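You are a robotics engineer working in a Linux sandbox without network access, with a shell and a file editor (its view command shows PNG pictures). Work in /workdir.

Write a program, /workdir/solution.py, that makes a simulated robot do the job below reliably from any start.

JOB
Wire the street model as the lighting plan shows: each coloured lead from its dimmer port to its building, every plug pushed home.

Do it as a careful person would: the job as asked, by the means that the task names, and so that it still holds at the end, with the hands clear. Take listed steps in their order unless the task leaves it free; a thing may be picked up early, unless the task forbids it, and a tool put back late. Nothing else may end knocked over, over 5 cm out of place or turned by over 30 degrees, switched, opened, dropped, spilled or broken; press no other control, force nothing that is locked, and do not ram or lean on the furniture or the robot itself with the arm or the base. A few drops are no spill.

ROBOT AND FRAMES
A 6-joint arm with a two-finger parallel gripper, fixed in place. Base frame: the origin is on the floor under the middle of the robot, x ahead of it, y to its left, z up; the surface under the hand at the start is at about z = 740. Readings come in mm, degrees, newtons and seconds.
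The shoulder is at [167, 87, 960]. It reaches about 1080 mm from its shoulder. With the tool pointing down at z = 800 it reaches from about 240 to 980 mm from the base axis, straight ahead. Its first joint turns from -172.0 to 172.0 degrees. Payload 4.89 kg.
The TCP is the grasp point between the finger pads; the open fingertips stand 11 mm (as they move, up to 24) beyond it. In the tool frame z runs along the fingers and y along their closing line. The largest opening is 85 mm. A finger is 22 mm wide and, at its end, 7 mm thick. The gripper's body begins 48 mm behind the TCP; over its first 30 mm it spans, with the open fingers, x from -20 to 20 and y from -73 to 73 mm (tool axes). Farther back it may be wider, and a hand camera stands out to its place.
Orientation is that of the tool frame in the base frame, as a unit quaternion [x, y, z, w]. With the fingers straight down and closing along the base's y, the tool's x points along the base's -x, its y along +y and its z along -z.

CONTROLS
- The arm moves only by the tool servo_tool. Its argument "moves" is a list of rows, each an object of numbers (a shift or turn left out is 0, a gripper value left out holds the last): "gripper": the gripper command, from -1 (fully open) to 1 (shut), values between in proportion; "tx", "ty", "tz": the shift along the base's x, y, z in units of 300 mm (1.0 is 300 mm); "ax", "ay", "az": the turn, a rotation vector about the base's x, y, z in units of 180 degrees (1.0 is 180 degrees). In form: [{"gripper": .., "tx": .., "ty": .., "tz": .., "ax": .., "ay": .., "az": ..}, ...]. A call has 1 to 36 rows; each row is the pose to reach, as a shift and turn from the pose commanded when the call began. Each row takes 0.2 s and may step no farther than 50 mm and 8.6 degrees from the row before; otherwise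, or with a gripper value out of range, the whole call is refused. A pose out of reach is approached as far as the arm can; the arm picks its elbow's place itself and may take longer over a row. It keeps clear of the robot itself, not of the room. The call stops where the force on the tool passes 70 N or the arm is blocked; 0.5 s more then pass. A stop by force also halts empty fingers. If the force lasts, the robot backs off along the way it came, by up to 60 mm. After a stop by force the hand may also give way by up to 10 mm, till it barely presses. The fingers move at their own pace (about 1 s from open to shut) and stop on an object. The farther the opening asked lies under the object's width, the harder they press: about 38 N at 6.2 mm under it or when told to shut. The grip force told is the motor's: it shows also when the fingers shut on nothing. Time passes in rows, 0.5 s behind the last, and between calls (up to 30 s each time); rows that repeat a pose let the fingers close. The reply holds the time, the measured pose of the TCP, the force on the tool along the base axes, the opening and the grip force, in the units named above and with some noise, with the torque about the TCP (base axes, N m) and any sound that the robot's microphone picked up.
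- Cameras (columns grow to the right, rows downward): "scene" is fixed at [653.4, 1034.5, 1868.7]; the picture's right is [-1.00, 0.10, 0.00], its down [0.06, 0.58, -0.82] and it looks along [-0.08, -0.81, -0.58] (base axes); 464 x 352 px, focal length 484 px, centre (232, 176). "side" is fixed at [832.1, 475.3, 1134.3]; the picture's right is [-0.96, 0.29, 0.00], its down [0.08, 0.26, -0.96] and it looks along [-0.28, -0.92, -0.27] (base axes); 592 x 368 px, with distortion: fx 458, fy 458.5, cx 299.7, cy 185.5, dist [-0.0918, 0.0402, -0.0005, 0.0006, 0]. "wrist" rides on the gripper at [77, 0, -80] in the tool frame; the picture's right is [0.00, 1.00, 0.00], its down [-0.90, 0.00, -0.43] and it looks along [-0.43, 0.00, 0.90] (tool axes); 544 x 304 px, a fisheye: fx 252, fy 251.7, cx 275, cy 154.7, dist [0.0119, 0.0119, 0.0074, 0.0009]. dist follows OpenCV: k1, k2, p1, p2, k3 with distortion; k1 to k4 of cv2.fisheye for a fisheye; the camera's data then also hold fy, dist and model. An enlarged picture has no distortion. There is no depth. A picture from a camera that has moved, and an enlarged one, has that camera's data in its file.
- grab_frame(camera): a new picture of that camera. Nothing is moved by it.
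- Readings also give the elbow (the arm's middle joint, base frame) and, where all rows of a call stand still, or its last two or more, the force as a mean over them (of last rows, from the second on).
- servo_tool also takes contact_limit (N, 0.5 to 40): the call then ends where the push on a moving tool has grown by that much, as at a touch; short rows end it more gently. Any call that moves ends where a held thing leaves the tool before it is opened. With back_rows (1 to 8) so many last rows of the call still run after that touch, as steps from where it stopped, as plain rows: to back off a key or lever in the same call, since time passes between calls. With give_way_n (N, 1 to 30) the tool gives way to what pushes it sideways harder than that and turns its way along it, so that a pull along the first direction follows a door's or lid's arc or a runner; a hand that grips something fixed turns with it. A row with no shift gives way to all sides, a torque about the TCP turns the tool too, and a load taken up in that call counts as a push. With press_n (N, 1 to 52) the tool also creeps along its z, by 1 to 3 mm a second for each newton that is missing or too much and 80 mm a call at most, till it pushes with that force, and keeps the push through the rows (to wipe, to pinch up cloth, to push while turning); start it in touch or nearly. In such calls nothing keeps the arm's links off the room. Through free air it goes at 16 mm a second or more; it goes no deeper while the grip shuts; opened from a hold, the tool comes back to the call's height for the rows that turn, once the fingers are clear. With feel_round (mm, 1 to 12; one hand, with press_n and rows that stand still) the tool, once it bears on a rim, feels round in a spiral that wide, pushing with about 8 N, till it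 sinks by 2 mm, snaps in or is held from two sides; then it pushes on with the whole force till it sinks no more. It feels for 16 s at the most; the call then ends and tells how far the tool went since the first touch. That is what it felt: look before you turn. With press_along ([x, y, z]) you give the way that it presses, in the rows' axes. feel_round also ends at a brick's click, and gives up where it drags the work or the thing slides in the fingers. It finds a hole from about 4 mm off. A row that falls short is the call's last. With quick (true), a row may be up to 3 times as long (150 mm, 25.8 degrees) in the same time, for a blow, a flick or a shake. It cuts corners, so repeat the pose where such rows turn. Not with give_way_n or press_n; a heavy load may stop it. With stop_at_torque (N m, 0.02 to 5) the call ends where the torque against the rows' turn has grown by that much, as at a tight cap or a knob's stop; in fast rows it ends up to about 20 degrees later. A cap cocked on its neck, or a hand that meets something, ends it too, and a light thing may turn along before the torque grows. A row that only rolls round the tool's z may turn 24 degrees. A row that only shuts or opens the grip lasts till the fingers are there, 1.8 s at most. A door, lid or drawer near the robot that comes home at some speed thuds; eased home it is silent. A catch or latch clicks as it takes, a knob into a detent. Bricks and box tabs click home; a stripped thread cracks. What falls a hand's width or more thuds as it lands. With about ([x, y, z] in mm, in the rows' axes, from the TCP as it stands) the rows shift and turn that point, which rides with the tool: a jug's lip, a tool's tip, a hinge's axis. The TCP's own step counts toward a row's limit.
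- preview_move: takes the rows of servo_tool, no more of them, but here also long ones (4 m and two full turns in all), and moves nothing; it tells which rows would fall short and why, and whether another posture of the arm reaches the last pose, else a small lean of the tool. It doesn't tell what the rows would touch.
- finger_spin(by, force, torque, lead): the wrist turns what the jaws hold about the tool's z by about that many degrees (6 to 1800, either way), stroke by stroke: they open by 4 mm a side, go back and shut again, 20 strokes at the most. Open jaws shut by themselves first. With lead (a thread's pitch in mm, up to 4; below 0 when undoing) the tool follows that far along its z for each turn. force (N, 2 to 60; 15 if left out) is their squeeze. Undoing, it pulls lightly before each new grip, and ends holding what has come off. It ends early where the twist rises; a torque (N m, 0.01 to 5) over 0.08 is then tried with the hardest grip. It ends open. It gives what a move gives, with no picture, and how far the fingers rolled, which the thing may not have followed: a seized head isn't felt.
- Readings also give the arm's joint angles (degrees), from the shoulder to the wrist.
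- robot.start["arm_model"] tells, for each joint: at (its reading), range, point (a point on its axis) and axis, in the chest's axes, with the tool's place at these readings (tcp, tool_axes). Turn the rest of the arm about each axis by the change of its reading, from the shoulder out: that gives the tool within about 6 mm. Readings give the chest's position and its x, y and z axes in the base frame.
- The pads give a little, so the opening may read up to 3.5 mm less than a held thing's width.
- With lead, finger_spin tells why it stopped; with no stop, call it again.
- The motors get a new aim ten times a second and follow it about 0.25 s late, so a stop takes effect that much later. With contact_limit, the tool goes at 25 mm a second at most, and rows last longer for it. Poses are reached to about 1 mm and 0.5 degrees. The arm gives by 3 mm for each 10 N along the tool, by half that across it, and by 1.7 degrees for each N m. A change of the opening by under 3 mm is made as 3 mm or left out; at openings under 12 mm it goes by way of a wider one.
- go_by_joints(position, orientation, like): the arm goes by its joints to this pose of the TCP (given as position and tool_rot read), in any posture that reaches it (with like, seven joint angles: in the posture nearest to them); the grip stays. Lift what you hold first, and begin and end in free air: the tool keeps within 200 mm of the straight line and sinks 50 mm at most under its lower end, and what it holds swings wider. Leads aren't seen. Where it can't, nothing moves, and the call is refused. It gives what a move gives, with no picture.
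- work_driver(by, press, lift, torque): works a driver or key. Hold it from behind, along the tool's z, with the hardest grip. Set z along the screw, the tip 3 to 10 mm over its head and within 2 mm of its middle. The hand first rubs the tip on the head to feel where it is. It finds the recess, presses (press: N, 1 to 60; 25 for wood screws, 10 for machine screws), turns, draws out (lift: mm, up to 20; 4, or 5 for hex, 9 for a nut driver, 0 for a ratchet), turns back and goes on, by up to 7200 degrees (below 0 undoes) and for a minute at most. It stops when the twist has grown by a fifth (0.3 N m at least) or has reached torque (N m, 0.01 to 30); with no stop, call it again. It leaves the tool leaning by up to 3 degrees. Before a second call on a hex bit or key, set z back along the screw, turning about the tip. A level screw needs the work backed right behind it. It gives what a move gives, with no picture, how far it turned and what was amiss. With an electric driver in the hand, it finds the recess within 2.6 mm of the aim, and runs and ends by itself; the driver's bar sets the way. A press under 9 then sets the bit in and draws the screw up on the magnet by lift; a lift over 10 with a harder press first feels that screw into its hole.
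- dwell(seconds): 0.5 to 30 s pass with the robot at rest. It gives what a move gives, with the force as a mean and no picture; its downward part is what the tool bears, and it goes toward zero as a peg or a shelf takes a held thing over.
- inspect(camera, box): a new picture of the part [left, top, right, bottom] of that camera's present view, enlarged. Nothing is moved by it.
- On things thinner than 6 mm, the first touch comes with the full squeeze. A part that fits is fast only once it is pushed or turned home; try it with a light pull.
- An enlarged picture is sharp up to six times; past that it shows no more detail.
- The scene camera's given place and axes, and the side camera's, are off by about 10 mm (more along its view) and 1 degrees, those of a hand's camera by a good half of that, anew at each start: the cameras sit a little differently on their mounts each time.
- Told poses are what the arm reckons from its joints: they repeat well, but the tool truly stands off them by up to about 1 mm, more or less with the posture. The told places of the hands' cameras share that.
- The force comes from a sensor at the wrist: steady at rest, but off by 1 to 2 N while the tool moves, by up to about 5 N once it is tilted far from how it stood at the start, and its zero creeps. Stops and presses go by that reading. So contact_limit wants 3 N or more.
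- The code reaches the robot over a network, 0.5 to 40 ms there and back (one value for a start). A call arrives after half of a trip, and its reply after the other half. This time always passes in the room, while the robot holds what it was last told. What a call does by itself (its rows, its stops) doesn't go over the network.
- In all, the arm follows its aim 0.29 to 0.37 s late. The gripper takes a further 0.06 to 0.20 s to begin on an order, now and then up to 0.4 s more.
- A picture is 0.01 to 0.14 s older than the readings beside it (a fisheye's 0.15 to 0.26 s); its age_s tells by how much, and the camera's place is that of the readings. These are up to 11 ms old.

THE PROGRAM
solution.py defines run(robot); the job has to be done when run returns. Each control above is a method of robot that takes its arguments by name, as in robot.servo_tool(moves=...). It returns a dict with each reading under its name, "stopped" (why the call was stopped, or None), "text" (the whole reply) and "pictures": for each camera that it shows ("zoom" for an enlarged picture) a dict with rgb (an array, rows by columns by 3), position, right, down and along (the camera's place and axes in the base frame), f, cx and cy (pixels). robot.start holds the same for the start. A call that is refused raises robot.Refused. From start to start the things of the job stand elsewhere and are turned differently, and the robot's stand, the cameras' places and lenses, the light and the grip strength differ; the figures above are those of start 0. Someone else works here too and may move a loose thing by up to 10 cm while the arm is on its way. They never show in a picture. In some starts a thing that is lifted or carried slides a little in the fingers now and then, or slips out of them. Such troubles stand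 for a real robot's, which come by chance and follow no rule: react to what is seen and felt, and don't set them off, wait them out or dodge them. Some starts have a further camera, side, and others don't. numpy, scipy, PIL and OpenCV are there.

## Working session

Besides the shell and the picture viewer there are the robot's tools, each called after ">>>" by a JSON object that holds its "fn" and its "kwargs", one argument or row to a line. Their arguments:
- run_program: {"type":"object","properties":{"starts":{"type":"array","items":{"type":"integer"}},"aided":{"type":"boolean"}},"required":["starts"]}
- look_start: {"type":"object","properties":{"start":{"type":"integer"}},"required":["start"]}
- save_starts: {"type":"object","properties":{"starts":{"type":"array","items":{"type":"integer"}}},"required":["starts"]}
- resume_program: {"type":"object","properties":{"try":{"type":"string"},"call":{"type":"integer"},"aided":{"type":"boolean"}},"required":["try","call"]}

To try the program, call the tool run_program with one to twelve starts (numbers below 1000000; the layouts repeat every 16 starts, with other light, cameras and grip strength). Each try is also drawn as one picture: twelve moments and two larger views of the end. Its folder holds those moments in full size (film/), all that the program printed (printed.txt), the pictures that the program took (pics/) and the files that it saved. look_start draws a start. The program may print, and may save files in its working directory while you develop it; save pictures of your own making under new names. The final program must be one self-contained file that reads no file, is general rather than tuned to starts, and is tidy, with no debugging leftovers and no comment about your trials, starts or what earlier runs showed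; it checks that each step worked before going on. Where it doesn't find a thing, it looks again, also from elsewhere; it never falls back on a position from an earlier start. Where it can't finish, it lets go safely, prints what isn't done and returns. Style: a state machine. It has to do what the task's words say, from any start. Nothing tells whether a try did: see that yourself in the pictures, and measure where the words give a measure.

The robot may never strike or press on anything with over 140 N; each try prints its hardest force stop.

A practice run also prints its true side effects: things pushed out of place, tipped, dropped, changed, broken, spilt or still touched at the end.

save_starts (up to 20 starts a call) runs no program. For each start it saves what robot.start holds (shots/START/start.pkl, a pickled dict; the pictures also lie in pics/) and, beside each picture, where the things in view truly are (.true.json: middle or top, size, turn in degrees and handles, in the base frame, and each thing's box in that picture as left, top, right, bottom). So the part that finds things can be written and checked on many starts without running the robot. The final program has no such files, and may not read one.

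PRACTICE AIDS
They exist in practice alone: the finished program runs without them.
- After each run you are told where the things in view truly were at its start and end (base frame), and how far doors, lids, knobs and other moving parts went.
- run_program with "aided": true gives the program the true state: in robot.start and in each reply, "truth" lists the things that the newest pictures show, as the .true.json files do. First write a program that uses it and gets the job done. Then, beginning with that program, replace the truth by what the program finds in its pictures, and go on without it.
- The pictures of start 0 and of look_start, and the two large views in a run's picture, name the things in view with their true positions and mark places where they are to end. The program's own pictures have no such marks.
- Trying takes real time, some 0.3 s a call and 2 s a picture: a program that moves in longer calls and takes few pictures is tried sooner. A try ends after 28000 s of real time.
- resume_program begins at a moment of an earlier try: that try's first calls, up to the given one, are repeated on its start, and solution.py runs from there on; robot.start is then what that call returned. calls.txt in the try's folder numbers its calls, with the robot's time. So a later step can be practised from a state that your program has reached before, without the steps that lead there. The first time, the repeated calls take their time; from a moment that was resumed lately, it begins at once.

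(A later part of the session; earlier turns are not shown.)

>>> {"fn": "run_program", "kwargs": {
  "starts": [2008,2009,2010,2011,2012,2013,2014,2015]
}}

```text
start 2008: the program ran to its end; ended at 888 s after 424 calls; force stops 0; side effects: none; picture: runs/032_start2008/film.png
truly, at the start (base frame, mm): red model lead middle [450.0, -719.0, 743.0]; red plug middle [528.0, -822.0, 747.0], turned -152.0 degrees; red plug middle [489.0, -843.0, 747.0], turned -153.0 degrees; blue model lead middle [811.0, -161.0, 743.0]; blue plug middle [894.0, -259.0, 747.0], turned -150.0 degrees; blue plug middle [856.0, -281.0, 747.0], turned -150.0 degrees; yellow model lead middle [479.0, -669.0, 744.0]; yellow plug middle [595.0, -658.0, 747.0], turned -143.0 degrees; yellow plug middle [566.0, -697.0, 747.0], turned -147.0 degrees; green model lead middle [907.0, -233.0, 743.0]; green plug middle [969.0, -331.0, 747.0], turned -136.0 degrees; green plug middle [937.0, -361.0, 747.0], turned -136.0 degrees; white model lead middle [199.0, -659.0, 743.0]; white plug middle [295.0, -746.0, 747.0], turned -142.0 degrees; white plug middle [260.0, -773.0, 747.0], turned -142.0 degrees
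truly, at the end (base frame, mm): red model lead middle [595.0, -259.0, 761.0]; red plug middle [714.0, -283.0, 778.0], turned -135.0 degrees; red plug middle [634.0, -362.0, 778.0], turned -135.0 degrees; blue model lead middle [475.0, -378.0, 757.0]; blue plug middle [494.0, -503.0, 778.0], turned -135.0 degrees; blue plug middle [609.0, -388.0, 778.0], turned -134.0 degrees; yellow model lead middle [619.0, -326.0, 768.0]; yellow plug middle [755.0, -242.0, 778.0], turned -135.0 degrees; yellow plug middle [583.0, -413.0, 778.0], turned -135.0 degrees; green model lead middle [440.0, -407.0, 755.0]; green plug middle [452.0, -544.0, 777.0], turned -136.0 degrees; green plug middle [558.0, -439.0, 778.0], turned -135.0 degrees; white model lead middle [532.0, -323.0, 759.0]; white plug middle [532.0, -464.0, 778.0], turned -135.0 degrees; white plug middle [673.0, -324.0, 778.0], turned -135.0 degrees; lighting plan middle [854.0, -651.0, 872.0], turned -125.0 degrees

start 2009: the program ran to its end; ended at 686 s after 391 calls; force stops 0; side effects: none; picture: runs/032_start2009/film.png
truly, at the start (base frame, mm): red model lead middle [385.0, -545.0, 744.0]; red plug middle [473.0, -641.0, 747.0], turned -141.0 degrees; red plug middle [436.0, -662.0, 747.0], turned -147.0 degrees; blue model lead middle [938.0, -199.0, 743.0]; blue plug middle [1050.0, -240.0, 747.0], turned -103.0 degrees; blue plug middle [1040.0, -283.0, 747.0], turned -103.0 degrees; yellow model lead middle [449.0, -543.0, 743.0]; yellow plug middle [561.0, -609.0, 747.0], turned -128.0 degrees; yellow plug middle [531.0, -640.0, 747.0], turned -134.0 degrees; green model lead middle [955.0, -49.0, 743.0]; green plug middle [1064.0, -119.0, 747.0], turned -133.0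 degrees; green plug middle [1034.0, -152.0, 747.0], turned -133.0 degrees; white model lead middle [413.0, -712.0, 743.0]; white plug middle [510.0, -796.0, 747.0], turned -141.0 degrees; white plug middle [476.0, -824.0, 747.0], turned -141.0 degrees
truly, at the end (base frame, mm): red model lead middle [663.0, -171.0, 754.0]; red plug middle [705.0, -292.0, 778.0], turned -135.0 degrees; red plug middle [785.0, -212.0, 777.0], turned -135.0 degrees; blue model lead middle [542.0, -309.0, 755.0]; blue plug middle [564.0, -432.0, 778.0], turned -135.0 degrees; blue plug middle [679.0, -317.0, 778.0], turned -134.0 degrees; yellow model lead middle [669.0, -189.0, 768.0]; yellow plug middle [654.0, -342.0, 778.0], turned -135.0 degrees; yellow plug middle [826.0, -171.0, 778.0], turned -135.0 degrees; green model lead middle [497.0, -344.0, 756.0]; green plug middle [523.0, -473.0, 778.0], turned -136.0 degrees; green plug middle [628.0, -368.0, 777.0], turned -135.0 degrees; white model lead middle [602.0, -252.0, 760.0]; white plug middle [603.0, -393.0, 778.0], turned -135.0 degrees; white plug middle [743.0, -253.0, 777.0], turned -134.0 degrees; lighting plan middle [807.0, -666.0, 872.0], turned -146.0 degrees

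start 2010: the program ran to its end; ended at 707 s after 407 calls; force stops 0; side effects: none; picture: runs/032_start2010/film.png
truly, at the start (base frame, mm): red model lead middle [487.0, -656.0, 743.0]; red plug middle [602.0, -702.0, 747.0], turned -161.0 degrees; red plug middle [560.0, -716.0, 747.0], turned -161.0 degrees; blue model lead middle [779.0, -78.0, 743.0]; blue plug middle [879.0, -159.0, 747.0], turned -136.0 degrees; blue plug middle [850.0, -185.0, 747.0], turned -139.0 degrees; yellow model lead middle [327.0, -542.0, 743.0]; yellow plug middle [450.0, -580.0, 747.0], turned -117.0 degrees; yellow plug middle [430.0, -620.0, 747.0], turned -117.0 degrees; green model lead middle [887.0, -70.0, 743.0]; green plug middle [999.0, -136.0, 747.0], turned -126.0 degrees; green plug middle [972.0, -164.0, 747.0], turned -128.0 degrees; white model lead middle [264.0, -736.0, 743.0]; white plug middle [389.0, -766.0, 747.0], turned -113.0 degrees; white plug middle [372.0, -807.0, 747.0], turned -113.0 degrees
truly, at the end (base frame, mm): red model lead middle [595.0, -171.0, 755.0]; red plug middle [634.0, -292.0, 778.0], turned -135.0 degrees; red plug middle [714.0, -212.0, 778.0], turned -135.0 degrees; blue model lead middle [473.0, -307.0, 758.0]; blue plug middle [493.0, -432.0, 778.0], turned -135.0 degrees; blue plug middle [608.0, -317.0, 778.0], turned -134.0 degrees; yellow model lead middle [609.0, -197.0, 760.0]; yellow plug middle [583.0, -343.0, 778.0], turned -136.0 degrees; yellow plug middle [755.0, -171.0, 778.0], turned -134.0 degrees; green model lead middle [438.0, -331.0, 757.0]; green plug middle [453.0, -473.0, 777.0], turned -137.0 degrees; green plug middle [558.0, -368.0, 778.0], turned -135.0 degrees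; white model lead middle [533.0, -252.0, 760.0]; white plug middle [532.0, -394.0, 778.0], turned -135.0 degrees; white plug middle [673.0, -253.0, 778.0], turned -135.0 degrees; lighting plan middle [866.0, -553.0, 872.0], turned -119.0 degrees

start 2011: the program ran to its end; ended at 701 s after 387 calls; force stops 0; side effects: none; picture: runs/032_start2011/film.png
truly, at the start (base frame, mm): red model lead middle [308.0, -688.0, 743.0]; red plug middle [414.0, -762.0, 747.0], turned -134.0 degrees; red plug middle [383.0, -794.0, 747.0], turned -135.0 degrees; blue model lead middle [680.0, -179.0, 743.0]; blue plug middle [794.0, -213.0, 747.0], turned -100.0 degrees; blue plug middle [786.0, -256.0, 747.0], turned -100.0 degrees; yellow model lead middle [275.0, -573.0, 743.0]; yellow plug middle [377.0, -653.0, 747.0], turned -138.0 degrees; yellow plug middle [348.0, -679.0, 747.0], turned -134.0 degrees; green model lead middle [857.0, -78.0, 743.0]; green plug middle [951.0, -166.0, 747.0], turned -143.0 degrees; green plug middle [916.0, -193.0, 747.0], turned -143.0 degrees; white model lead middle [90.0, -664.0, 743.0]; white plug middle [186.0, -751.0, 747.0], turned -142.0 degrees; white plug middle [151.0, -778.0, 747.0], turned -142.0 degrees
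truly, at the end (base frame, mm): red model lead middle [480.0, -215.0, 757.0]; red plug middle [528.0, -327.0, 778.0], turned -135.0 degrees; red plug middle [608.0, -247.0, 778.0], turned -135.0 degrees; blue model lead middle [364.0, -346.0, 757.0]; blue plug middle [387.0, -468.0, 778.0], turned -135.0 degrees; blue plug middle [502.0, -353.0, 778.0], turned -134.0 degrees; yellow model lead middle [500.0, -229.0, 760.0]; yellow plug middle [477.0, -378.0, 778.0], turned -136.0 degrees; yellow plug middle [649.0, -206.0, 778.0], turned -134.0 degrees; green model lead middle [332.0, -369.0, 757.0]; green plug middle [346.0, -509.0, 778.0], turned -135.0 degrees; green plug middle [452.0, -403.0, 778.0], turned -135.0 degrees; white model lead middle [426.0, -288.0, 760.0]; white plug middle [426.0, -429.0, 778.0], turned -135.0 degrees; white plug middle [567.0, -288.0, 778.0], turned -135.0 degrees; lighting plan middle [801.0, -555.0, 872.0], turned -126.0 degrees

start 2012: the program ran to its end; ended at 690 s after 378 calls; force stops 0; side effects: none; picture: runs/032_start2012/film.png
truly, at the start (base frame, mm): red model lead middle [456.0, -750.0, 744.0]; red plug middle [581.0, -789.0, 747.0], turned -124.0 degrees; red plug middle [557.0, -825.0, 747.0], turned -124.0 degrees; blue model lead middle [838.0, -239.0, 743.0]; blue plug middle [930.0, -311.0, 747.0], turned -119.0 degrees; blue plug middle [909.0, -349.0, 747.0], turned -119.0 degrees; yellow model lead middle [413.0, -575.0, 743.0]; yellow plug middle [490.0, -680.0, 747.0], turned -158.0 degrees; yellow plug middle [450.0, -696.0, 747.0], turned -158.0 degrees; green model lead middle [835.0, -108.0, 743.0]; green plug middle [955.0, -154.0, 747.0], turned -121.0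 degrees; green plug middle [933.0, -192.0, 747.0], turned -121.0 degrees; white model lead middle [365.0, -782.0, 743.0]; white plug middle [494.0, -780.0, 747.0], turned -99.0 degrees; white plug middle [487.0, -824.0, 747.0], turned -99.0 degrees
truly, at the end (base frame, mm): red model lead middle [589.0, -246.0, 757.0]; red plug middle [634.0, -362.0, 778.0], turned -135.0 degrees; red plug middle [714.0, -282.0, 778.0], turned -135.0 degrees; blue model lead middle [485.0, -373.0, 755.0]; blue plug middle [494.0, -503.0, 778.0], turned -136.0 degrees; blue plug middle [609.0, -388.0, 778.0], turned -135.0 degrees; yellow model lead middle [607.0, -265.0, 761.0]; yellow plug middle [583.0, -413.0, 778.0], turned -136.0 degrees; yellow plug middle [755.0, -242.0, 778.0], turned -134.0 degrees; green model lead middle [430.0, -413.0, 756.0]; green plug middle [453.0, -544.0, 778.0], turned -136.0 degrees; green plug middle [558.0, -439.0, 778.0], turned -134.0 degrees; white model lead middle [531.0, -323.0, 760.0]; white plug middle [532.0, -464.0, 778.0], turned -135.0 degrees; white plug middle [673.0, -323.0, 777.0], turned -135.0 degrees; lighting plan middle [889.0, -596.0, 872.0], turned -133.0 degrees

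start 2013: the program ran to its end; ended at 830 s after 397 calls; force stops 0; side effects: none; picture: runs/032_start2013/film.png
truly, at the start (base frame, mm): red model lead middle [368.0, -666.0, 748.0]; red plug middle [459.0, -757.0, 747.0], turned -148.0 degrees; red plug middle [421.0, -780.0, 747.0], turned -148.0 degrees; blue model lead middle [806.0, -118.0, 743.0]; blue plug middle [860.0, -235.0, 747.0], turned -165.0 degrees; blue plug middle [818.0, -246.0, 747.0], turned -165.0 degrees; yellow model lead middle [275.0, -668.0, 743.0]; yellow plug middle [404.0, -666.0, 747.0], turned -99.0 degrees; yellow plug middle [397.0, -710.0, 747.0], turned -99.0 degrees; green model lead middle [792.0, -17.0, 744.0]; green plug middle [900.0, -89.0, 747.0], turned -134.0 degrees; green plug middle [869.0, -120.0, 747.0], turned -134.0 degrees; white model lead middle [204.0, -613.0, 744.0]; white plug middle [275.0, -721.0, 747.0], turned -155.0 degrees; white plug middle [235.0, -739.0, 747.0], turned -156.0 degrees; lighting plan middle [715.0, -589.0, 872.0], turned -131.0 degrees
truly, at the end (base frame, mm): red model lead middle [516.0, -188.0, 755.0]; red plug middle [564.0, -291.0, 778.0], turned -136.0 degrees; red plug middle [643.0, -212.0, 778.0], turned -134.0 degrees; blue model lead middle [408.0, -300.0, 755.0]; blue plug middle [423.0, -432.0, 777.0], turned -136.0 degrees; blue plug middle [538.0, -317.0, 778.0], turned -135.0 degrees; yellow model lead middle [543.0, -193.0, 769.0]; yellow plug middle [684.0, -171.0, 778.0], turned -135.0 degrees; yellow plug middle [512.0, -343.0, 778.0], turned -135.0 degrees; green model lead middle [357.0, -344.0, 754.0]; green plug middle [382.0, -473.0, 778.0], turned -136.0 degrees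; green plug middle [487.0, -368.0, 778.0], turned -135.0 degrees; white model lead middle [455.0, -237.0, 761.0]; white plug middle [462.0, -394.0, 778.0], turned -135.0 degrees; white plug middle [602.0, -253.0, 778.0], turned -136.0 degrees; lighting plan middle [715.0, -589.0, 872.0], turned -131.0 degrees

start 2014: the program ran to its end; ended at 690 s after 387 calls; force stops 0; side effects: none; picture: runs/032_start2014/film.png
truly, at the start (base frame, mm): red model lead middle [195.0, -606.0, 744.0]; red plug middle [306.0, -685.0, 747.0], turned -136.0 degrees; red plug middle [264.0, -708.0, 747.0], turned -130.0 degrees; blue model lead middle [670.0, -123.0, 743.0]; blue plug middle [769.0, -205.0, 747.0], turned -139.0 degrees; blue plug middle [736.0, -234.0, 747.0], turned -139.0 degrees; yellow model lead middle [251.0, -590.0, 743.0]; yellow plug middle [379.0, -605.0, 747.0], turned -109.0 degrees; yellow plug middle [367.0, -647.0, 747.0], turned -110.0 degrees; green model lead middle [827.0, -153.0, 743.0]; green plug middle [937.0, -219.0, 747.0], turned -131.0 degrees; green plug middle [908.0, -252.0, 747.0], turned -131.0 degrees; white model lead middle [191.0, -731.0, 743.0]; white plug middle [268.0, -834.0, 747.0], turned -153.0 degrees; white plug middle [229.0, -854.0, 747.0], turned -153.0 degrees; lighting plan middle [705.0, -588.0, 872.0], turned -134.0 degrees
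truly, at the end (base frame, mm): red model lead middle [486.0, -207.0, 754.0]; red plug middle [528.0, -327.0, 778.0], turned -135.0 degrees; red plug middle [608.0, -247.0, 778.0], turned -135.0 degrees; blue model lead middle [365.0, -345.0, 759.0]; blue plug middle [387.0, -468.0, 778.0], turned -135.0 degrees; blue plug middle [502.0, -353.0, 778.0], turned -134.0 degrees; yellow model lead middle [493.0, -225.0, 768.0]; yellow plug middle [477.0, -378.0, 778.0], turned -135.0 degrees; yellow plug middle [649.0, -206.0, 778.0], turned -135.0 degrees; green model lead middle [329.0, -370.0, 758.0]; green plug middle [346.0, -509.0, 778.0], turned -136.0 degrees; green plug middle [452.0, -403.0, 778.0], turned -135.0 degrees; white model lead middle [426.0, -287.0, 761.0]; white plug middle [426.0, -428.0, 779.0], turned -136.0 degrees; white plug middle [567.0, -288.0, 777.0], turned -135.0 degrees; lighting plan middle [705.0, -588.0, 872.0], turned -134.0 degrees

start 2015: the program ran to its end; ended at 792 s after 496 calls; force stops 0; side effects: none; picture: runs/032_start2015/film.png
truly, at the start (base frame, mm): red model lead middle [318.0, -715.0, 744.0]; red plug middle [411.0, -804.0, 747.0], turned -138.0 degrees; red plug middle [377.0, -829.0, 747.0], turned -144.0 degrees; blue model lead middle [813.0, -193.0, 743.0]; blue plug middle [882.0, -301.0, 747.0], turned -157.0 degrees; blue plug middle [842.0, -318.0, 747.0], turned -157.0 degrees; yellow model lead middle [369.0, -692.0, 744.0]; yellow plug middle [487.0, -718.0, 747.0], turned -114.0 degrees; yellow plug middle [481.0, -770.0, 747.0], turned -121.0 degrees; green model lead middle [859.0, -68.0, 743.0]; green plug middle [936.0, -171.0, 747.0], turned -153.0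 degrees; green plug middle [897.0, -191.0, 747.0], turned -153.0 degrees; white model lead middle [204.0, -784.0, 743.0]; white plug middle [322.0, -836.0, 747.0], turned -123.0 degrees; white plug middle [298.0, -872.0, 747.0], turned -123.0 degrees
truly, at the end (base frame, mm): red model lead middle [221.0, -559.0, 704.0]; red plug middle [323.0, -612.0, 747.0], turned 62.0 degrees; red plug middle [307.0, -622.0, 748.0], turned 46.0 degrees; blue model lead middle [474.0, -449.0, 758.0]; blue plug middle [494.0, -574.0, 778.0], turned -136.0 degrees; blue plug middle [609.0, -459.0, 778.0], turned -134.0 degrees; yellow model lead middle [602.0, -332.0, 767.0]; yellow plug middle [583.0, -484.0, 778.0], turned -135.0 degrees; yellow plug middle [755.0, -312.0, 777.0], turned -134.0 degrees; green model lead middle [436.0, -474.0, 757.0]; green plug middle [453.0, -615.0, 778.0], turned -136.0 degrees; green plug middle [558.0, -509.0, 778.0], turned -135.0 degrees; white model lead middle [532.0, -393.0, 759.0]; white plug middle [532.0, -535.0, 778.0], turned -135.0 degrees; white plug middle [673.0, -394.0, 777.0], turned -133.0 degrees; lighting plan middle [792.0, -777.0, 872.0], turned -119.0 degrees
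drag: the yellow cord can't be pinched where it was seen
drag: the yellow cord can't be pinched where it was seen
no way to take the red lead
no way to take the red lead
no way to take the red lead
not done: 2 of the red lead's plugs aren't in
```

View /workdir/runs/032_start2015/film.png

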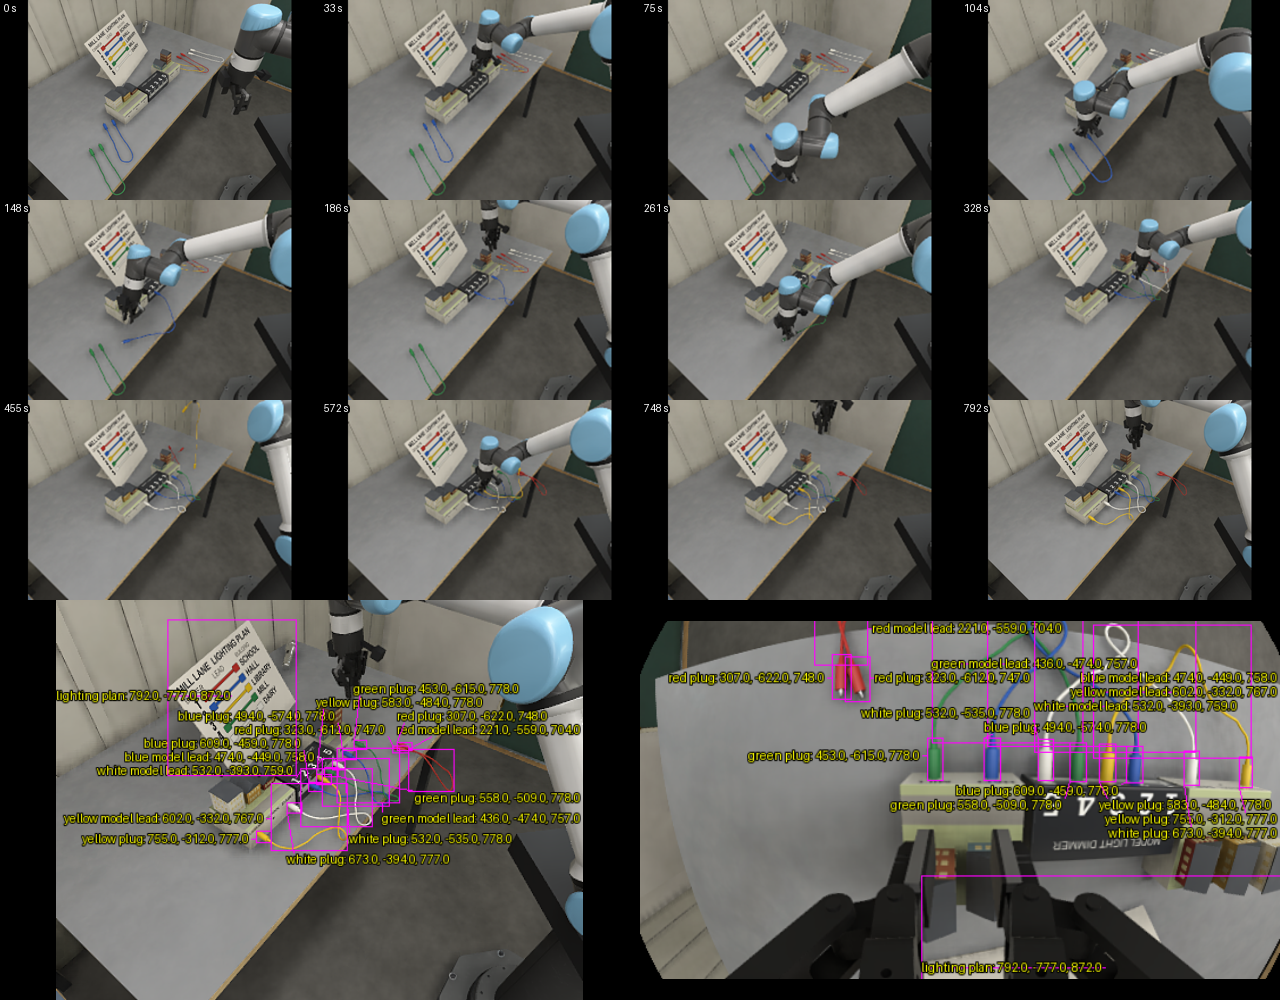

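```bash
cd /workdir && cat runs/032_start2015/printed.txt; wc -l runs/032_start2015/calls.txt; ls runs/032_start2015/pics | wc -l; head -c 3000 runs/032_start2015/calls.txt; ls dev
```

```text
drag: the yellow cord can't be pinched where it was seen
drag: the yellow cord can't be pinched where it was seen
no way to take the red lead
no way to take the red lead
no way to take the red lead
not done: 2 of the red lead's plugs aren't in
496 runs/032_start2015/calls.txt
446
1 3.1 s servo_tool
2 3.1 s grab_frame
3 11.2 s servo_tool
4 11.2 s grab_frame
5 20.0 s servo_tool
6 20.1 s inspect
7 23.2 s servo_tool
8 23.2 s inspect
9 26.5 s servo_tool
10 26.6 s inspect
11 29.9 s servo_tool
12 29.9 s inspect
13 33.0 s servo_tool
14 33.1 s inspect
15 36.4 s servo_tool
16 36.4 s inspect
17 39.6 s servo_tool
18 39.6 s inspect
19 43.0 s servo_tool
20 43.0 s inspect
21 46.5 s servo_tool
22 46.6 s inspect
23 50.8 s servo_tool
24 50.8 s inspect
25 50.9 s inspect
26 50.9 s inspect
27 51.0 s inspect
28 57.5 s servo_tool
29 57.5 s inspect
30 57.6 s inspect
31 57.6 s inspect
32 57.7 s inspect
33 62.5 s servo_tool
34 62.6 s inspect
35 64.6 s servo_tool
36 66.3 s servo_tool
37 69.1 s servo_tool
38 70.6 s servo_tool
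39 75.0 s servo_tool
40 76.3 s servo_tool
41 79.0 s servo_tool
42 83.1 s servo_tool
43 83.1 s inspect
44 83.2 s inspect
45 83.2 s inspect
46 83.3 s inspect
47 89.8 s servo_tool
48 89.9 s inspect
49 89.9 s inspect
50 90.0 s inspect
51 90.0 s inspect
52 96.8 s servo_tool
53 96.8 s inspect
54 100.2 s servo_tool
55 100.3 s inspect
56 103.8 s servo_tool
57 104.9 s servo_tool
58 106.0 s servo_tool
59 108.1 s servo_tool
60 109.6 s servo_tool
61 112.2 s servo_tool
62 116.9 s servo_tool
63 119.6 s servo_tool
64 120.7 s servo_tool
65 121.8 s servo_tool
66 125.4 s servo_tool
67 126.5 s servo_tool
68 127.6 s servo_tool
69 128.7 s servo_tool
70 129.7 s servo_tool
71 130.8 s servo_tool
72 132.1 s servo_tool
73 134.4 s servo_tool
74 136.6 s servo_tool
75 136.7 s inspect
76 140.4 s servo_tool
77 140.5 s inspect
78 144.4 s servo_tool
79 144.5 s inspect
80 147.9 s servo_tool
81 147.9 s inspect
82 151.7 s servo_tool
83 152.8 s servo_tool
84 153.9 s servo_tool
85 156.0 s servo_tool
86 157.2 s servo_tool
87 159.9 s servo_tool
88 166.4 s servo_tool
89 169.1 s servo_tool
90 170.2 s servo_tool
91 171.2 s servo_tool
92 174.9 s servo_tool
93 176.0 s servo_tool
94 177.1 s servo_tool
95 178.1 s servo_tool
96 179.2 s servo_tool
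97 180.3 s servo_tool
98 181.6 s servo_tool
99 183.8 s servo_tool
100 186.1 s servo_tool
101 186.2 s inspect
102 189.9 s servo_tool
103 190.0 s inspect
104 190.0 s inspect
105 190.1 s inspect
106 190.1 s inspect
107 196.7 s servo_tool
108 196.8 s inspect
109 196.8 s inspect
110 196.9 s inspect
111 196.9 s inspect
112 201.3 s servo_tool
113 201.3 s inspect
114 204.7 s servo_tool
115 204.8 s inspect
116 208.6 s servo_tool
117 209.6 s servo_tool
118 210.7 s servo_tool
119 212.8 s servo_tool
120 214.3 s servo_tool
121 216.9 s servo_tool
122 219.8 s servo_tool
123 226.3 s servo_tool
124 229.0 s servo_tool
125 230.1 s servo_tool
126 231.1 s servo_tool
127 234.8 s servo_tool
128 235.9 s servo_tool
129 236.9 s servo_tool
130 238.0 s servo_tool
131 239.1 s servo_tool
132 241.4 s servo_tool
133 243.7 s servo_tool
134 243.7 s inspect
135 247.5 s servo_tool
136 247.5 s inspect
137 251.9 s servo_tool
138 251.9 s inspect
139 255.4 s servo_tool
140 255.4 s inspect
141 259.2 s servo_tool
142 260.3 s servo_tool
143 261.4 s servo_tool
144 263.4 s serbrief.sh
build.sh
cam.py
hoists.sh
lib.py
mont.py
old_p7_cordhoist.txt
old_p7_hoist.txt
old_p7_run022.txt
p0_head.py
p1_model.py
p2_colour.py
p3_plan.py
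p4_leads.py
p5_arm.py
p6_room.py
p7_job.py
t_allhoist.py
t_collect.py
t_debug.py
t_drop.py
t_first.py
t_hoist.py
t_spread.py
t_tow.py
t_x.py
x_choose.py
x_cross.py
x_fit.py
x_fit2.py
x_gap.py
x_hand.py
x_lay.py
x_maps.py
x_ortho.py
x_plan.py
x_relay.py
x_seat.py
x_show.py
x_survey.py
x_take.py
x_white.py
xlib.py
```

```bash
cd /workdir && sed -n 1,560p solution.py
```

```text
"""Wires the street model as its lighting plan shows.

The program is a state machine (class Job). Everything is measured with the wrist camera:
the model's sockets, which also calibrate the camera, the plan, and the leads.

Lengths are in mm, angles in degrees. Most work is done in the model's frame: the origin is
on the table under the dimmer's middle port, x points into the sockets, y to the left, z up.
"""
import copy
import itertools
import math
from collections import Counter
from dataclasses import dataclass
from functools import cached_property

import cv2
import numpy as np
from scipy import ndimage
from scipy.optimize import least_squares, linear_sum_assignment
from scipy.spatial.transform import Rotation

# The street model.
TABLE_Z = 740.0
TABLE = np.array([(-170.0, -650.0), (530.0, 650.0)])
SOCKET_Y = np.array([243.0, 185.0, 127.0, 72.0, 36.0, 0.0, -36.0, -72.0, -127.0, -185.0])
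SOCKET_Z = 37.7
PORTS = (3, 4, 5, 6, 7)
BUILDINGS = (0, 1, 2, 8, 9)
DIMMER_TOP = 68.0
MODEL_BOXES = (((0, 98, 0), (130, 272, 67)), ((0, -90, 0), (90, 90, 69)),
               ((0, -215, 0), (130, -98, 67)), ((60, 102, 60), (126, 272, 135)),
               ((60, -155, 60), (126, -100, 120)), ((60, -210, 60), (126, -160, 150)))

# The leads. A plug's place is the middle of its body; its axis points to the pin.
COLOURS = ("red", "blue", "yellow", "green", "white")
PLUG_R = 7.0
BODY = 15.0
PIN = 24.5
BOOT = 25.0
BOOT_R = 3.8
CORD_R = 2.0

UP = np.array([0.0, 0.0, 1.0])


def unit(v):
    return v / (np.linalg.norm(v, axis=-1, keepdims=True) + 1e-12)


def heading(yaw):
    return np.array([math.cos(math.radians(yaw)), math.sin(math.radians(yaw)), 0.0])


def yaw_of(v):
    return math.degrees(math.atan2(v[1], v[0]))


def wrap(angle):
    return (angle + 180.0) % 360.0 - 180.0


def turn(axis, angle):
    return Rotation.from_euler(axis, angle, degrees=True).as_matrix()


def tool_axes(yaw, pitch):
    """Fingers down and leaning forward by pitch, the camera behind them, facing along yaw."""
    return turn("z", yaw) @ turn("y", -pitch) @ np.diag([-1.0, 1.0, -1.0])


def disc(radius):
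    n = 2 * int(round(radius)) + 1
    return cv2.getStructuringElement(cv2.MORPH_ELLIPSE, (n, n))


class Frame:
    """An upright frame, given in the robot's base frame."""

    def __init__(self, origin, yaw):
        self.origin = np.array(origin, float)
        self.yaw = float(yaw)
        self.axes = turn("z", yaw)

    def to_base(self, points):
        return np.asarray(points, float) @ self.axes.T + self.origin

    def from_base(self, points):
        return (np.asarray(points, float) - self.origin) @ self.axes


class Solid:
    """An upright box between two corners, which are given in a frame of its own."""

    def __init__(self, low, high, frame=Frame((0, 0, 0), 0)):
        self.low, self.high, self.frame = np.array(low, float), np.array(high, float), frame

    def corners(self, margin=0.0):
        return self.frame.to_base(list(itertools.product(*zip(self.low - margin, self.high + margin))))

    def distance(self, points):
        local = self.frame.from_base(points)
        return np.linalg.norm(np.maximum(np.maximum(self.low - local, local - self.high), 0), axis=-1)


class View:
    """A picture with its camera."""

    def __init__(self, data):
        self.rgb = np.ascontiguousarray(data["rgb"])
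        self.place = np.array(data["position"], float)
        self.axes = Rotation.from_matrix([data["right"], data["down"], data["along"]]).as_matrix()
        self.focal = np.array([data["f"], data.get("fy", data["f"])], float)
        self.centre = np.array([data["cx"], data["cy"]], float)
        self.fisheye = np.array(data["dist"], float) if data.get("model") == "fisheye" else None
        self.size = np.array(self.rgb.shape[1::-1])

    def corrected(self, mount):
        """The same picture from a camera that sits off its told place by mount (shift, turn)."""
        view = copy.copy(self)
        view.place = self.place + mount[:3] @ self.axes
        view.axes = Rotation.from_rotvec(mount[3:], degrees=True).as_matrix().T @ self.axes
        return view

    def seen_in(self, frame):
        view = copy.copy(self)
        view.place = frame.from_base(self.place)
        view.axes = self.axes @ frame.axes
        return view

    def project(self, points):
        q = (np.asarray(points, float) - self.place) @ self.axes.T
        if self.fisheye is None:
            flat = q[..., :2] / np.maximum(q[..., 2:], 1e-3)
        else:
            radius = np.hypot(q[..., 0], q[..., 1]) + 1e-9
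            angle = np.arctan2(radius, q[..., 2])
            bent = angle * np.polyval([*self.fisheye[::-1], 1.0], angle ** 2)
            flat = q[..., :2] * (bent / radius)[..., None]
        return self.centre + self.focal * flat

    def ray(self, pixels):
        """Directions through pixels of an enlarged (undistorted) picture."""
        flat = (np.asarray(pixels, float) - self.centre) / self.focal
        return unit(np.concatenate([flat, np.ones_like(flat[..., :1])], -1) @ self.axes)

    def shows(self, points, margin=2):
        pixels = self.project(points)
        return np.all((pixels > margin) & (pixels < self.size - margin), axis=-1)

    def sample(self, points, image=None):
        return sample(self.rgb if image is None else image, self.project(points))


def sample(image, pixels):
    pixels = np.clip(pixels - 0.5, -1e4, 1e4).astype(np.float32)
    return cv2.remap(image, pixels[..., 0], pixels[..., 1], cv2.INTER_LINEAR,
                     borderMode=cv2.BORDER_REPLICATE)


def plane(corner, across, down, columns, rows):
    """The points of a grid: picture columns step by across, rows by down."""
    return (np.asarray(corner, float) + np.arange(columns)[None, :, None] * np.asarray(across)
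            + np.arange(rows)[:, None, None] * np.asarray(down))


# ---------------------------------------------------------------- finding the model

def correlation(image, pattern, region):
    """How well pattern fits image at each pixel (-1 to 1), compared over region only."""
    weight = region.astype(np.float32) / region.sum()
    pattern = pattern - (pattern * weight).sum()
    mean = cv2.filter2D(image, -1, weight)
    spread = np.maximum(cv2.filter2D(image * image, -1, weight) - mean * mean, 0) + 60.0
    return (cv2.filter2D(image, -1, pattern * weight)
            / np.sqrt(spread * (pattern * pattern * weight).sum()))


def find_dimmer(view, reach=1100.0, step=4.0):
    """The model's rough frame from a picture taken from above, or None.

    It looks for the dimmer's dark top between the two light streets, with its five numerals.
    """
    count, half, behind_front = int(2 * reach / step), int(140 / step), 30.0
    grid = plane((-reach, -reach, TABLE_Z + DIMMER_TOP), (step, 0, 0), (0, step, 0), count, count)
    top = view.sample(grid, view.rgb.mean(2).astype(np.float32))
    usable = view.shows(grid, 25) & (unit(grid - view.place)[..., 2] < -0.55)

    def match(yaw):
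        local = plane((-half * step, -half * step, 0), (step, 0, 0), (0, step, 0),
                      2 * half + 1, 2 * half + 1) @ turn("z", yaw)
        x, y = local[..., 0] + behind_front, local[..., 1]
        numerals = (abs(x - 19) < 12) & (abs((y + 18) % 36 - 18) < 7) & (abs(y) < 85)
        pattern = np.where(abs(y) > 98, 1.0, 0.8 * numerals).astype(np.float32)
        pattern = cv2.GaussianBlur(pattern, (0, 0), 0.8)
        whole = (x > 2) & (x < np.where(abs(y) < 88, 76, 56)) & (abs(y) < 130)
        strip = (x > 4) & (x < 48) & (abs(y) < 86)
        score = np.minimum(correlation(top, pattern, whole), correlation(top, pattern, strip))
        score *= usable & (grid @ heading(yaw) > 200)
        best = np.unravel_index(np.argmax(score), score.shape)
        return score[best], yaw, grid[best]

    rough = max(map(match, range(-180, 180, 6)), key=lambda m: m[0])[1]
    score, yaw, point = max(map(match, range(rough - 5, rough + 6)), key=lambda m: m[0])
    return Frame(point - behind_front * heading(yaw) - DIMMER_TOP * UP, yaw) if score > 0.62 else None


def socket_places():
    return np.stack([np.zeros(len(SOCKET_Y)), SOCKET_Y, np.full(len(SOCKET_Y), SOCKET_Z)], 1)


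def find_hole(view, guess, span):
    """The middle of a socket's dark hole on the model's front within span of guess, or None."""
    step, half = 0.25, 26
    count = 2 * (half + int(span / step)) + 1
    corner = guess + np.array([0.0, 1.0, 1.0]) * step * (count // 2)
    grid = plane(corner, (0, -step, 0), (0, 0, -step), count, count)
    if not view.shows(guess, 10):
        return None
    grey = view.sample(grid).mean(2).astype(np.float32)
    rows, columns = np.mgrid[-half:half + 1, -half:half + 1]
    radius = np.hypot(rows, columns) * step
    scores = cv2.matchTemplate(grey, (radius > 3.2).astype(np.float32), cv2.TM_CCOEFF_NORMED)
    _, score, _, (left, top) = cv2.minMaxLoc(scores)
    patch = grey[top:top + 2 * half + 1, left:left + 2 * half + 1]
    light, dark = np.median(patch[(radius > 5) & (radius < 6.5)]), np.median(patch[radius < 2])
    if score < 0.85 or dark > 0.6 * light:
        return None
    weight = np.clip((light - patch) / (light - dark) - 0.15, 0, 0.7) * (radius < 5)
    return (grid[top:top + 2 * half + 1, left:left + 2 * half + 1]
            * weight[..., None]).sum((0, 1)) / weight.sum()


def fit_model(sightings, frame):
    """Fits the model's frame and the camera's mount to (told view, socket, pixel) sightings.

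    Returns both, and the median misfit in pixels.
    """
    views = {id(view): view for view, _, _ in sightings}
    sockets = socket_places()

    def misfit(x):
        seen = {key: view.corrected(x[4:]).project(Frame(x[:3], x[3]).to_base(sockets))
                for key, view in views.items()}
        errors = [seen[id(view)][socket] - pixel for view, socket, pixel in sightings]
        prior = np.r_[(x[2] - TABLE_Z) / 10.0, x[4:7] / 20.0, x[7:] / 2.0]
        return np.concatenate(errors + [prior])

    fit = least_squares(misfit, np.r_[frame.origin, frame.yaw, np.zeros(6)], loss="soft_l1",
                        f_scale=0.5)
    errors = np.linalg.norm(fit.fun[:2 * len(sightings)].reshape(-1, 2), axis=1)
    return Frame(fit.x[:3], fit.x[3]), fit.x[4:], float(np.median(errors))


# ---------------------------------------------------------------- colours

# Each colour as a multiple of the table's grey under the same light.
TINTS = {"red": (1.30, 0.42, 0.36), "blue": (0.39, 0.65, 1.19), "yellow": (1.45, 1.19, 0.28),
         "green": (0.42, 0.94, 0.54), "white": (1.68, 1.65, 1.59)}


def tint(scaled, colour):
    """How much of the colour each pixel holds (about 0 to 1), with grey scaled to 1."""
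    pure = np.array(TINTS[colour], np.float32)
    light = scaled.mean(-1)
    hue = scaled - light[..., None]
    strength = np.linalg.norm(hue, axis=-1) + 1e-6
    if colour == "white":
        return np.where(strength < 0.13 * light, (light - 1.0) / (pure.mean() - 1.0), 0.0)
    pure = pure - pure.mean()
    along = hue @ unit(pure)
    return np.where(along > 0.92 * strength, along / np.linalg.norm(pure), 0.0)


def parts(mask, least=1):
    """The connected parts of a mask with at least so many pixels, the largest first."""
    count, labels, stats, _ = cv2.connectedComponentsWithStats(mask.astype(np.uint8))
    areas = stats[:, cv2.CC_STAT_AREA]
    return [labels == k for k in sorted(range(1, count), key=lambda k: -areas[k]) if areas[k] >= least]


def grown(mask, radius):
    return cv2.dilate(mask.astype(np.uint8), disc(radius)) > 0


def depth_in(mask):
    """Each pixel's distance from the mask's outside."""
    return cv2.distanceTransform(mask.astype(np.uint8), cv2.DIST_L2, cv2.DIST_MASK_PRECISE)


def pixels_of(mask):
    return np.argwhere(mask)[:, ::-1] + 0.5


# ---------------------------------------------------------------- reading the plan

# The card leans back. Places on it are measured to the left of its middle, and up its slope.
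CARD_LEAN = math.radians(30.0)
CARD_BOX = ((-10, -210, 0), (180, 210, 264))
BAR_ENDS = np.array([126.0, -37.0])
ROWS_UP = 217.5 - 33.8 * np.arange(5)


def on_card(card, left, up):
    left, up = np.broadcast_arrays(left, up)
    return card.to_base(np.stack([up * math.sin(CARD_LEAN), left, 4.5 + up * math.cos(CARD_LEAN)], -1))


def find_bar(view, colour):
    """The pixels of both ends of the plan's drawing of a lead, the left one first, or None."""
    rgb = view.rgb.astype(np.float32)
    light = rgb.mean(2)
    paper = np.median(rgb[light >= np.percentile(light, 92)], axis=0)
    for bar in parts(tint(1.6 * rgb / paper, colour) > 0.45, 150)[:6]:
        if np.median(light[grown(bar, 6) & ~grown(bar, 3)]) < 0.8 * paper.mean():
            continue
        depth = depth_in(bar)
        blocks = parts(depth > 0.62 * depth.max())
        if len(blocks) == 2:
            ends = np.array([pixels_of(grown(b, 0.6 * depth.max()) & bar).mean(0) for b in blocks])
            if np.linalg.norm(ends[0] - ends[1]) > 8 * depth.max():
                return ends[np.argsort(-view.ray(ends)[:, 1])]
    return None


def find_card(view):
    """The card's frame and the colours of its rows from the top down, or None.

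    The white lead's row is the one that the four coloured drawings leave free.
    """
    bars = {colour: find_bar(view, colour) for colour in COLOURS if colour != "white"}
    if any(bar is None for bar in bars.values()):
        return None
    order = sorted(bars, key=lambda colour: -view.ray(bars[colour].mean(0))[2])
    seen = np.array([bars[colour] for colour in order])

    def fit(white_row):
        up = np.delete(ROWS_UP, white_row)[:, None]
        return least_squares(lambda x: (view.project(on_card(Frame((*x[:2], 0), x[2]), BAR_ENDS, up))
                                        - seen).ravel(), (250.0, 0.0, 0.0))

    fits = [fit(row) for row in range(len(ROWS_UP))]
    white_row = int(np.argmin([f.cost for f in fits]))
    best = fits[white_row]
    if np.abs(best.fun).max() > 0.03 * np.linalg.norm(seen[0, 0] - seen[0, 1]):
        return None
    order.insert(white_row, "white")
    return Frame((*best.x[:2], 0), best.x[2]), order


def word_shape(view, grid):
    """The ink of the word on a grid of points, cut out and scaled to a standard size."""
    grey = view.sample(grid).mean(2).astype(np.float32)
    light, dark = np.percentile(grey, (75, 3))
    ink = np.clip((light - grey) / max(light - dark, 1.0), 0, 1)
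    rows = parts((ink > 0.5).mean(1)[:, None] > 0.08)
    if not rows:
        return np.zeros(24 * 120)
    ink = ink[rows[0][:, 0]]
    columns = np.flatnonzero((ink > 0.5).mean(0) > 0.08)
    shape = cv2.resize(ink[:, columns[0]:columns[-1] + 1], (120, 24), interpolation=cv2.INTER_AREA)
    shape = cv2.GaussianBlur(shape, (0, 0), 1.5)
    return unit((shape - shape.mean()).ravel())


def name_on_model(view, socket):
    return word_shape(view, plane((0, SOCKET_Y[socket] + 27, 64.5), (0, -0.2, 0), (0, 0, -0.2), 270, 85))


def name_on_card(view, card, row):
    return word_shape(view, on_card(card, np.arange(-55, -206, -0.5),
                                    ROWS_UP[row] + np.arange(16, -16, -0.5)[:, None]))


def read_plan(view, names):
    """The card's frame and each colour's (port, building) sockets, or None if it is unclear.

    The words on the card are compared with names, the words over the buildings' sockets.
    """
    found = find_card(view)
    if found is None:
        return None
    card, colours = found
    words = np.array([name_on_card(view, card, row) for row in range(len(colours))])
    likeness = words @ np.array([names[socket] for socket in BUILDINGS]).T
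    rows, columns = linear_sum_assignment(-likeness)
    if likeness[rows, columns].min() < 0.5 or (likeness.argmax(1) != columns).any():
        return None
    return card, {colours[r]: (PORTS[r], BUILDINGS[c]) for r, c in zip(rows, columns)}


# ---------------------------------------------------------------- finding the leads

MAP = plane((340.0, 660.0, 4.0), (0, -1, 0), (-1, 0, 0), 1320, 580).astype(np.float32)


def map_pixels(points):
    return (MAP[0, 0, :2] - np.asarray(points)[..., :2])[..., ::-1] + 0.5


def map_places(mask):
    return MAP[mask].astype(float)


def union(masks):
    return np.any([np.zeros(MAP.shape[:2], bool), *masks], axis=0)


def inside_table(points):
    """How far points lie inside the table's edge."""
    return np.minimum(points[..., :2] - TABLE[0], TABLE[1] - points[..., :2]).min(-1)


@dataclass(frozen=True)
class Plug:
    centre: np.ndarray
    axis: np.ndarray

    def miss(self, origin, rays):
        """By how much each ray passes the body and the boot, and where along the plug."""
        depths = rays @ (self.centre - origin)
        steps = depths[:, None] + np.arange(-26, 26, 0.5)
        points = origin - self.centre + rays[:, None] * steps[..., None]
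        along = points @ self.axis
        off = np.linalg.norm(points - along[..., None] * self.axis, axis=-1)
        boot = np.interp(along, (-BOOT, -BODY), (CORD_R + 0.6, BOOT_R))
        gaps = np.minimum(np.maximum(abs(along) - BODY, off - PLUG_R),
                          np.maximum(abs(along + BODY) - (BOOT - BODY), off - boot))
        nearest = np.arange(len(rays)), gaps.argmin(1)
        return gaps[nearest], along[nearest]


def plug_pattern(yaw):
    """Weights that add up to 1.5 over a plug seen from above, and those of its body alone."""
    local = plane((34, 34, 0), (0, -1, 0), (-1, 0, 0), 69, 69) @ turn("z", yaw)
    along, off = local[..., 0], abs(local[..., 1])
    body = (abs(along) < BODY - 0.5) & (off < PLUG_R - 0.5)
    beside = (abs(along) < BOOT) & (off > PLUG_R + 1.5) & (off < PLUG_R + 4)
    tail = (along < -BODY - 1) & (along > -BOOT - 5) & (off < 2.5)
    ahead = (along > BODY + 1) & (along < BOOT + 5) & (off < PLUG_R)
    shoulders = (along < -BODY - 1.5) & (along > -BOOT) & (off > BOOT_R + 1) & (off < PLUG_R + 1)
    weights = ((body, 1.0), (tail, 0.5), (beside, -0.3), (ahead, -0.4), (shoulders, -0.2))
    return sum(zone * weight / zone.sum() for zone, weight in weights).astype(np.float32), body


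PLUG_PATTERNS = {yaw: plug_pattern(yaw) for yaw in range(-180, 180, 4)}


def table_grey(view, seen):
    """The table's colour in a picture, from the places of the map that it shows."""
    places = MAP[::4, ::4][seen[::4, ::4]]
    places = places[inside_table(places) > 5]
    colours = view.sample(places[None, :30000]) if len(places) else view.rgb
    return np.median(colours, axis=(0, 1)).astype(np.float32)


def unhidden(view, screens):
    """Which places of the map a picture shows, with none of the screens (their corners) in the way."""
    clear = np.ones(view.rgb.shape[:2], np.uint8)
    for corners in screens:
        outline = cv2.convexHull(np.clip(view.project(corners), -2e4, 2e4).astype(np.int32))
        cv2.fillConvexPoly(clear, outline, 0)
    return view.shows(MAP) & (view.sample(MAP, clear) > 0)


class Survey:
    """Where each colour lies on the table, as masks with one pixel to the mm."""

    def __init__(self, views, screens):
        self.masks = {colour: np.zeros(MAP.shape[:2], bool) for colour in COLOURS}
        self.camera = views[0].place
        for view in views:
            seen = unhidden(view, screens)
            self.grey = table_grey(view, seen)
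            if not seen.any():
                continue
            window = ndimage.find_objects(seen.astype(int))[0]
            scaled = view.sample(MAP[window]) / self.grey
            on_table = seen[window] & (inside_table(MAP[window]) > 3)
            shade = np.clip(100 * np.where(on_table, scaled.mean(2), 1.0), 70, 250).astype(np.uint8)
            scaled *= 100.0 / cv2.medianBlur(shade, 61)[..., None]
            for colour, mask in self.masks.items():
                mask[window] |= (tint(scaled, colour) > 0.42) & seen[window]
        for colour, mask in self.masks.items():
            self.masks[colour] = union(parts(mask, 40))
        self.bodies = union(grown(depth_in(mask) > 5.0, 5) for mask in self.masks.values())

    def at_height(self, point, height):
        """The point at another height that the camera sees in line with this one."""
        return point + (self.camera - point) * (height - point[2]) / (self.camera[2] - point[2])

    def leads(self, colours):
        return union(self.masks[colour] for colour in colours)

    def others(self, colour):
        return self.leads(set(COLOURS) - {colour})

    def crossings_over(self, colour, others):
        """How often these other leads lie across a lead, and so cut it into pieces."""
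        mask = self.masks[colour]
        bridged = mask | (grown(self.leads(others), 2) & grown(mask, 14))
        return len(parts(mask)) - sum((part & mask).any() for part in parts(bridged))

    def uncut_from(self, colour, plug):
        """How much of a lead is seen in one piece with this plug, in square mm."""
        return max((part.sum() for part in parts(self.masks[colour])
                    if patch(part, plug.centre, 0.0, PLUG_R, (0, PLUG_R)).any()), default=0)

    def plugs(self, colour):
        mask, found = self.masks[colour].astype(np.float32), []
        for _ in range(4):
            depth = depth_in(mask)
            row, column = np.unravel_index(depth.argmax(), depth.shape)
            if depth.max() < 5.0 or len(found) == 2:
                break
            crop = cv2.getRectSubPix(mask, (101, 101), (float(column), float(row)))
            scores = {yaw: cv2.minMaxLoc(cv2.matchTemplate(crop, pattern, cv2.TM_CCORR))
                      for yaw, (pattern, _) in PLUG_PATTERNS.items()}
            yaw = max(scores, key=lambda y: scores[y][1])
            _, score, _, (left, top) = scores[yaw]
            centre = MAP[row, column] - np.array([top - 16.0, left - 16.0, 0.0])
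            if score > 1.0:
                found.append(Plug(self.at_height(centre, PLUG_R), heading(yaw)))
            ends = map_pixels(centre + np.outer((-10, 10), heading(yaw))).astype(int)
            cv2.line(mask, ends[0], ends[1], 0.0, 15)
        return found

    def cord(self, colour):
        """Places along the middle of a lead's cord, and the cord's direction at each."""
        depth = depth_in(self.masks[colour])
        ridge = (depth > 0.9) & (depth > ndimage.maximum_filter(depth, 3) - 0.3) & ~grown(depth > 4.2, 12)
        places = map_places(ridge)
        directions = []
        for place in places:
            near = places[np.linalg.norm(places - place, axis=1) < 12]
            directions.append(np.linalg.svd(near - near.mean(0))[2][0])
        return places, np.reshape(directions, (-1, 3))


def patch(mask, centre, yaw, along, across):
    """The values of a mask round centre, at these distances along yaw and to both sides of it."""
    places = (centre + np.arange(-along, along + 1)[:, None, None] * heading(yaw)
              + np.r_[np.arange(*across), -np.arange(*across)][None, :, None] * heading(yaw + 90))
    return sample(mask.astype(np.uint8), map_pixels(places)) > 0


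def sighted_plug(surveys, colour, rough):
    """The plug that two close surveys show near a rough place, at the height where they agree."""
    found = [min(survey.plugs(colour), key=lambda p: np.linalg.norm(p.centre - rough), default=None)
             for survey in surveys]
    if any(plug is None or np.linalg.norm(plug.centre - rough) > 30.0 for plug in found):
        return None
    pairs = [[survey.at_height(plug.centre, height) for survey, plug in zip(surveys, found)]
             for height in np.arange(PLUG_R, 50.0)]
    closest = min(pairs, key=lambda pair: np.linalg.norm(pair[0] - pair[1]))
    return Plug(np.mean(closest, axis=0), found[0].axis)


def fit_plug(views, greys, colour, guess):
    """Fits a plug to its outline in close pictures. Returns None where it doesn't fit."""
    outlines = []
```

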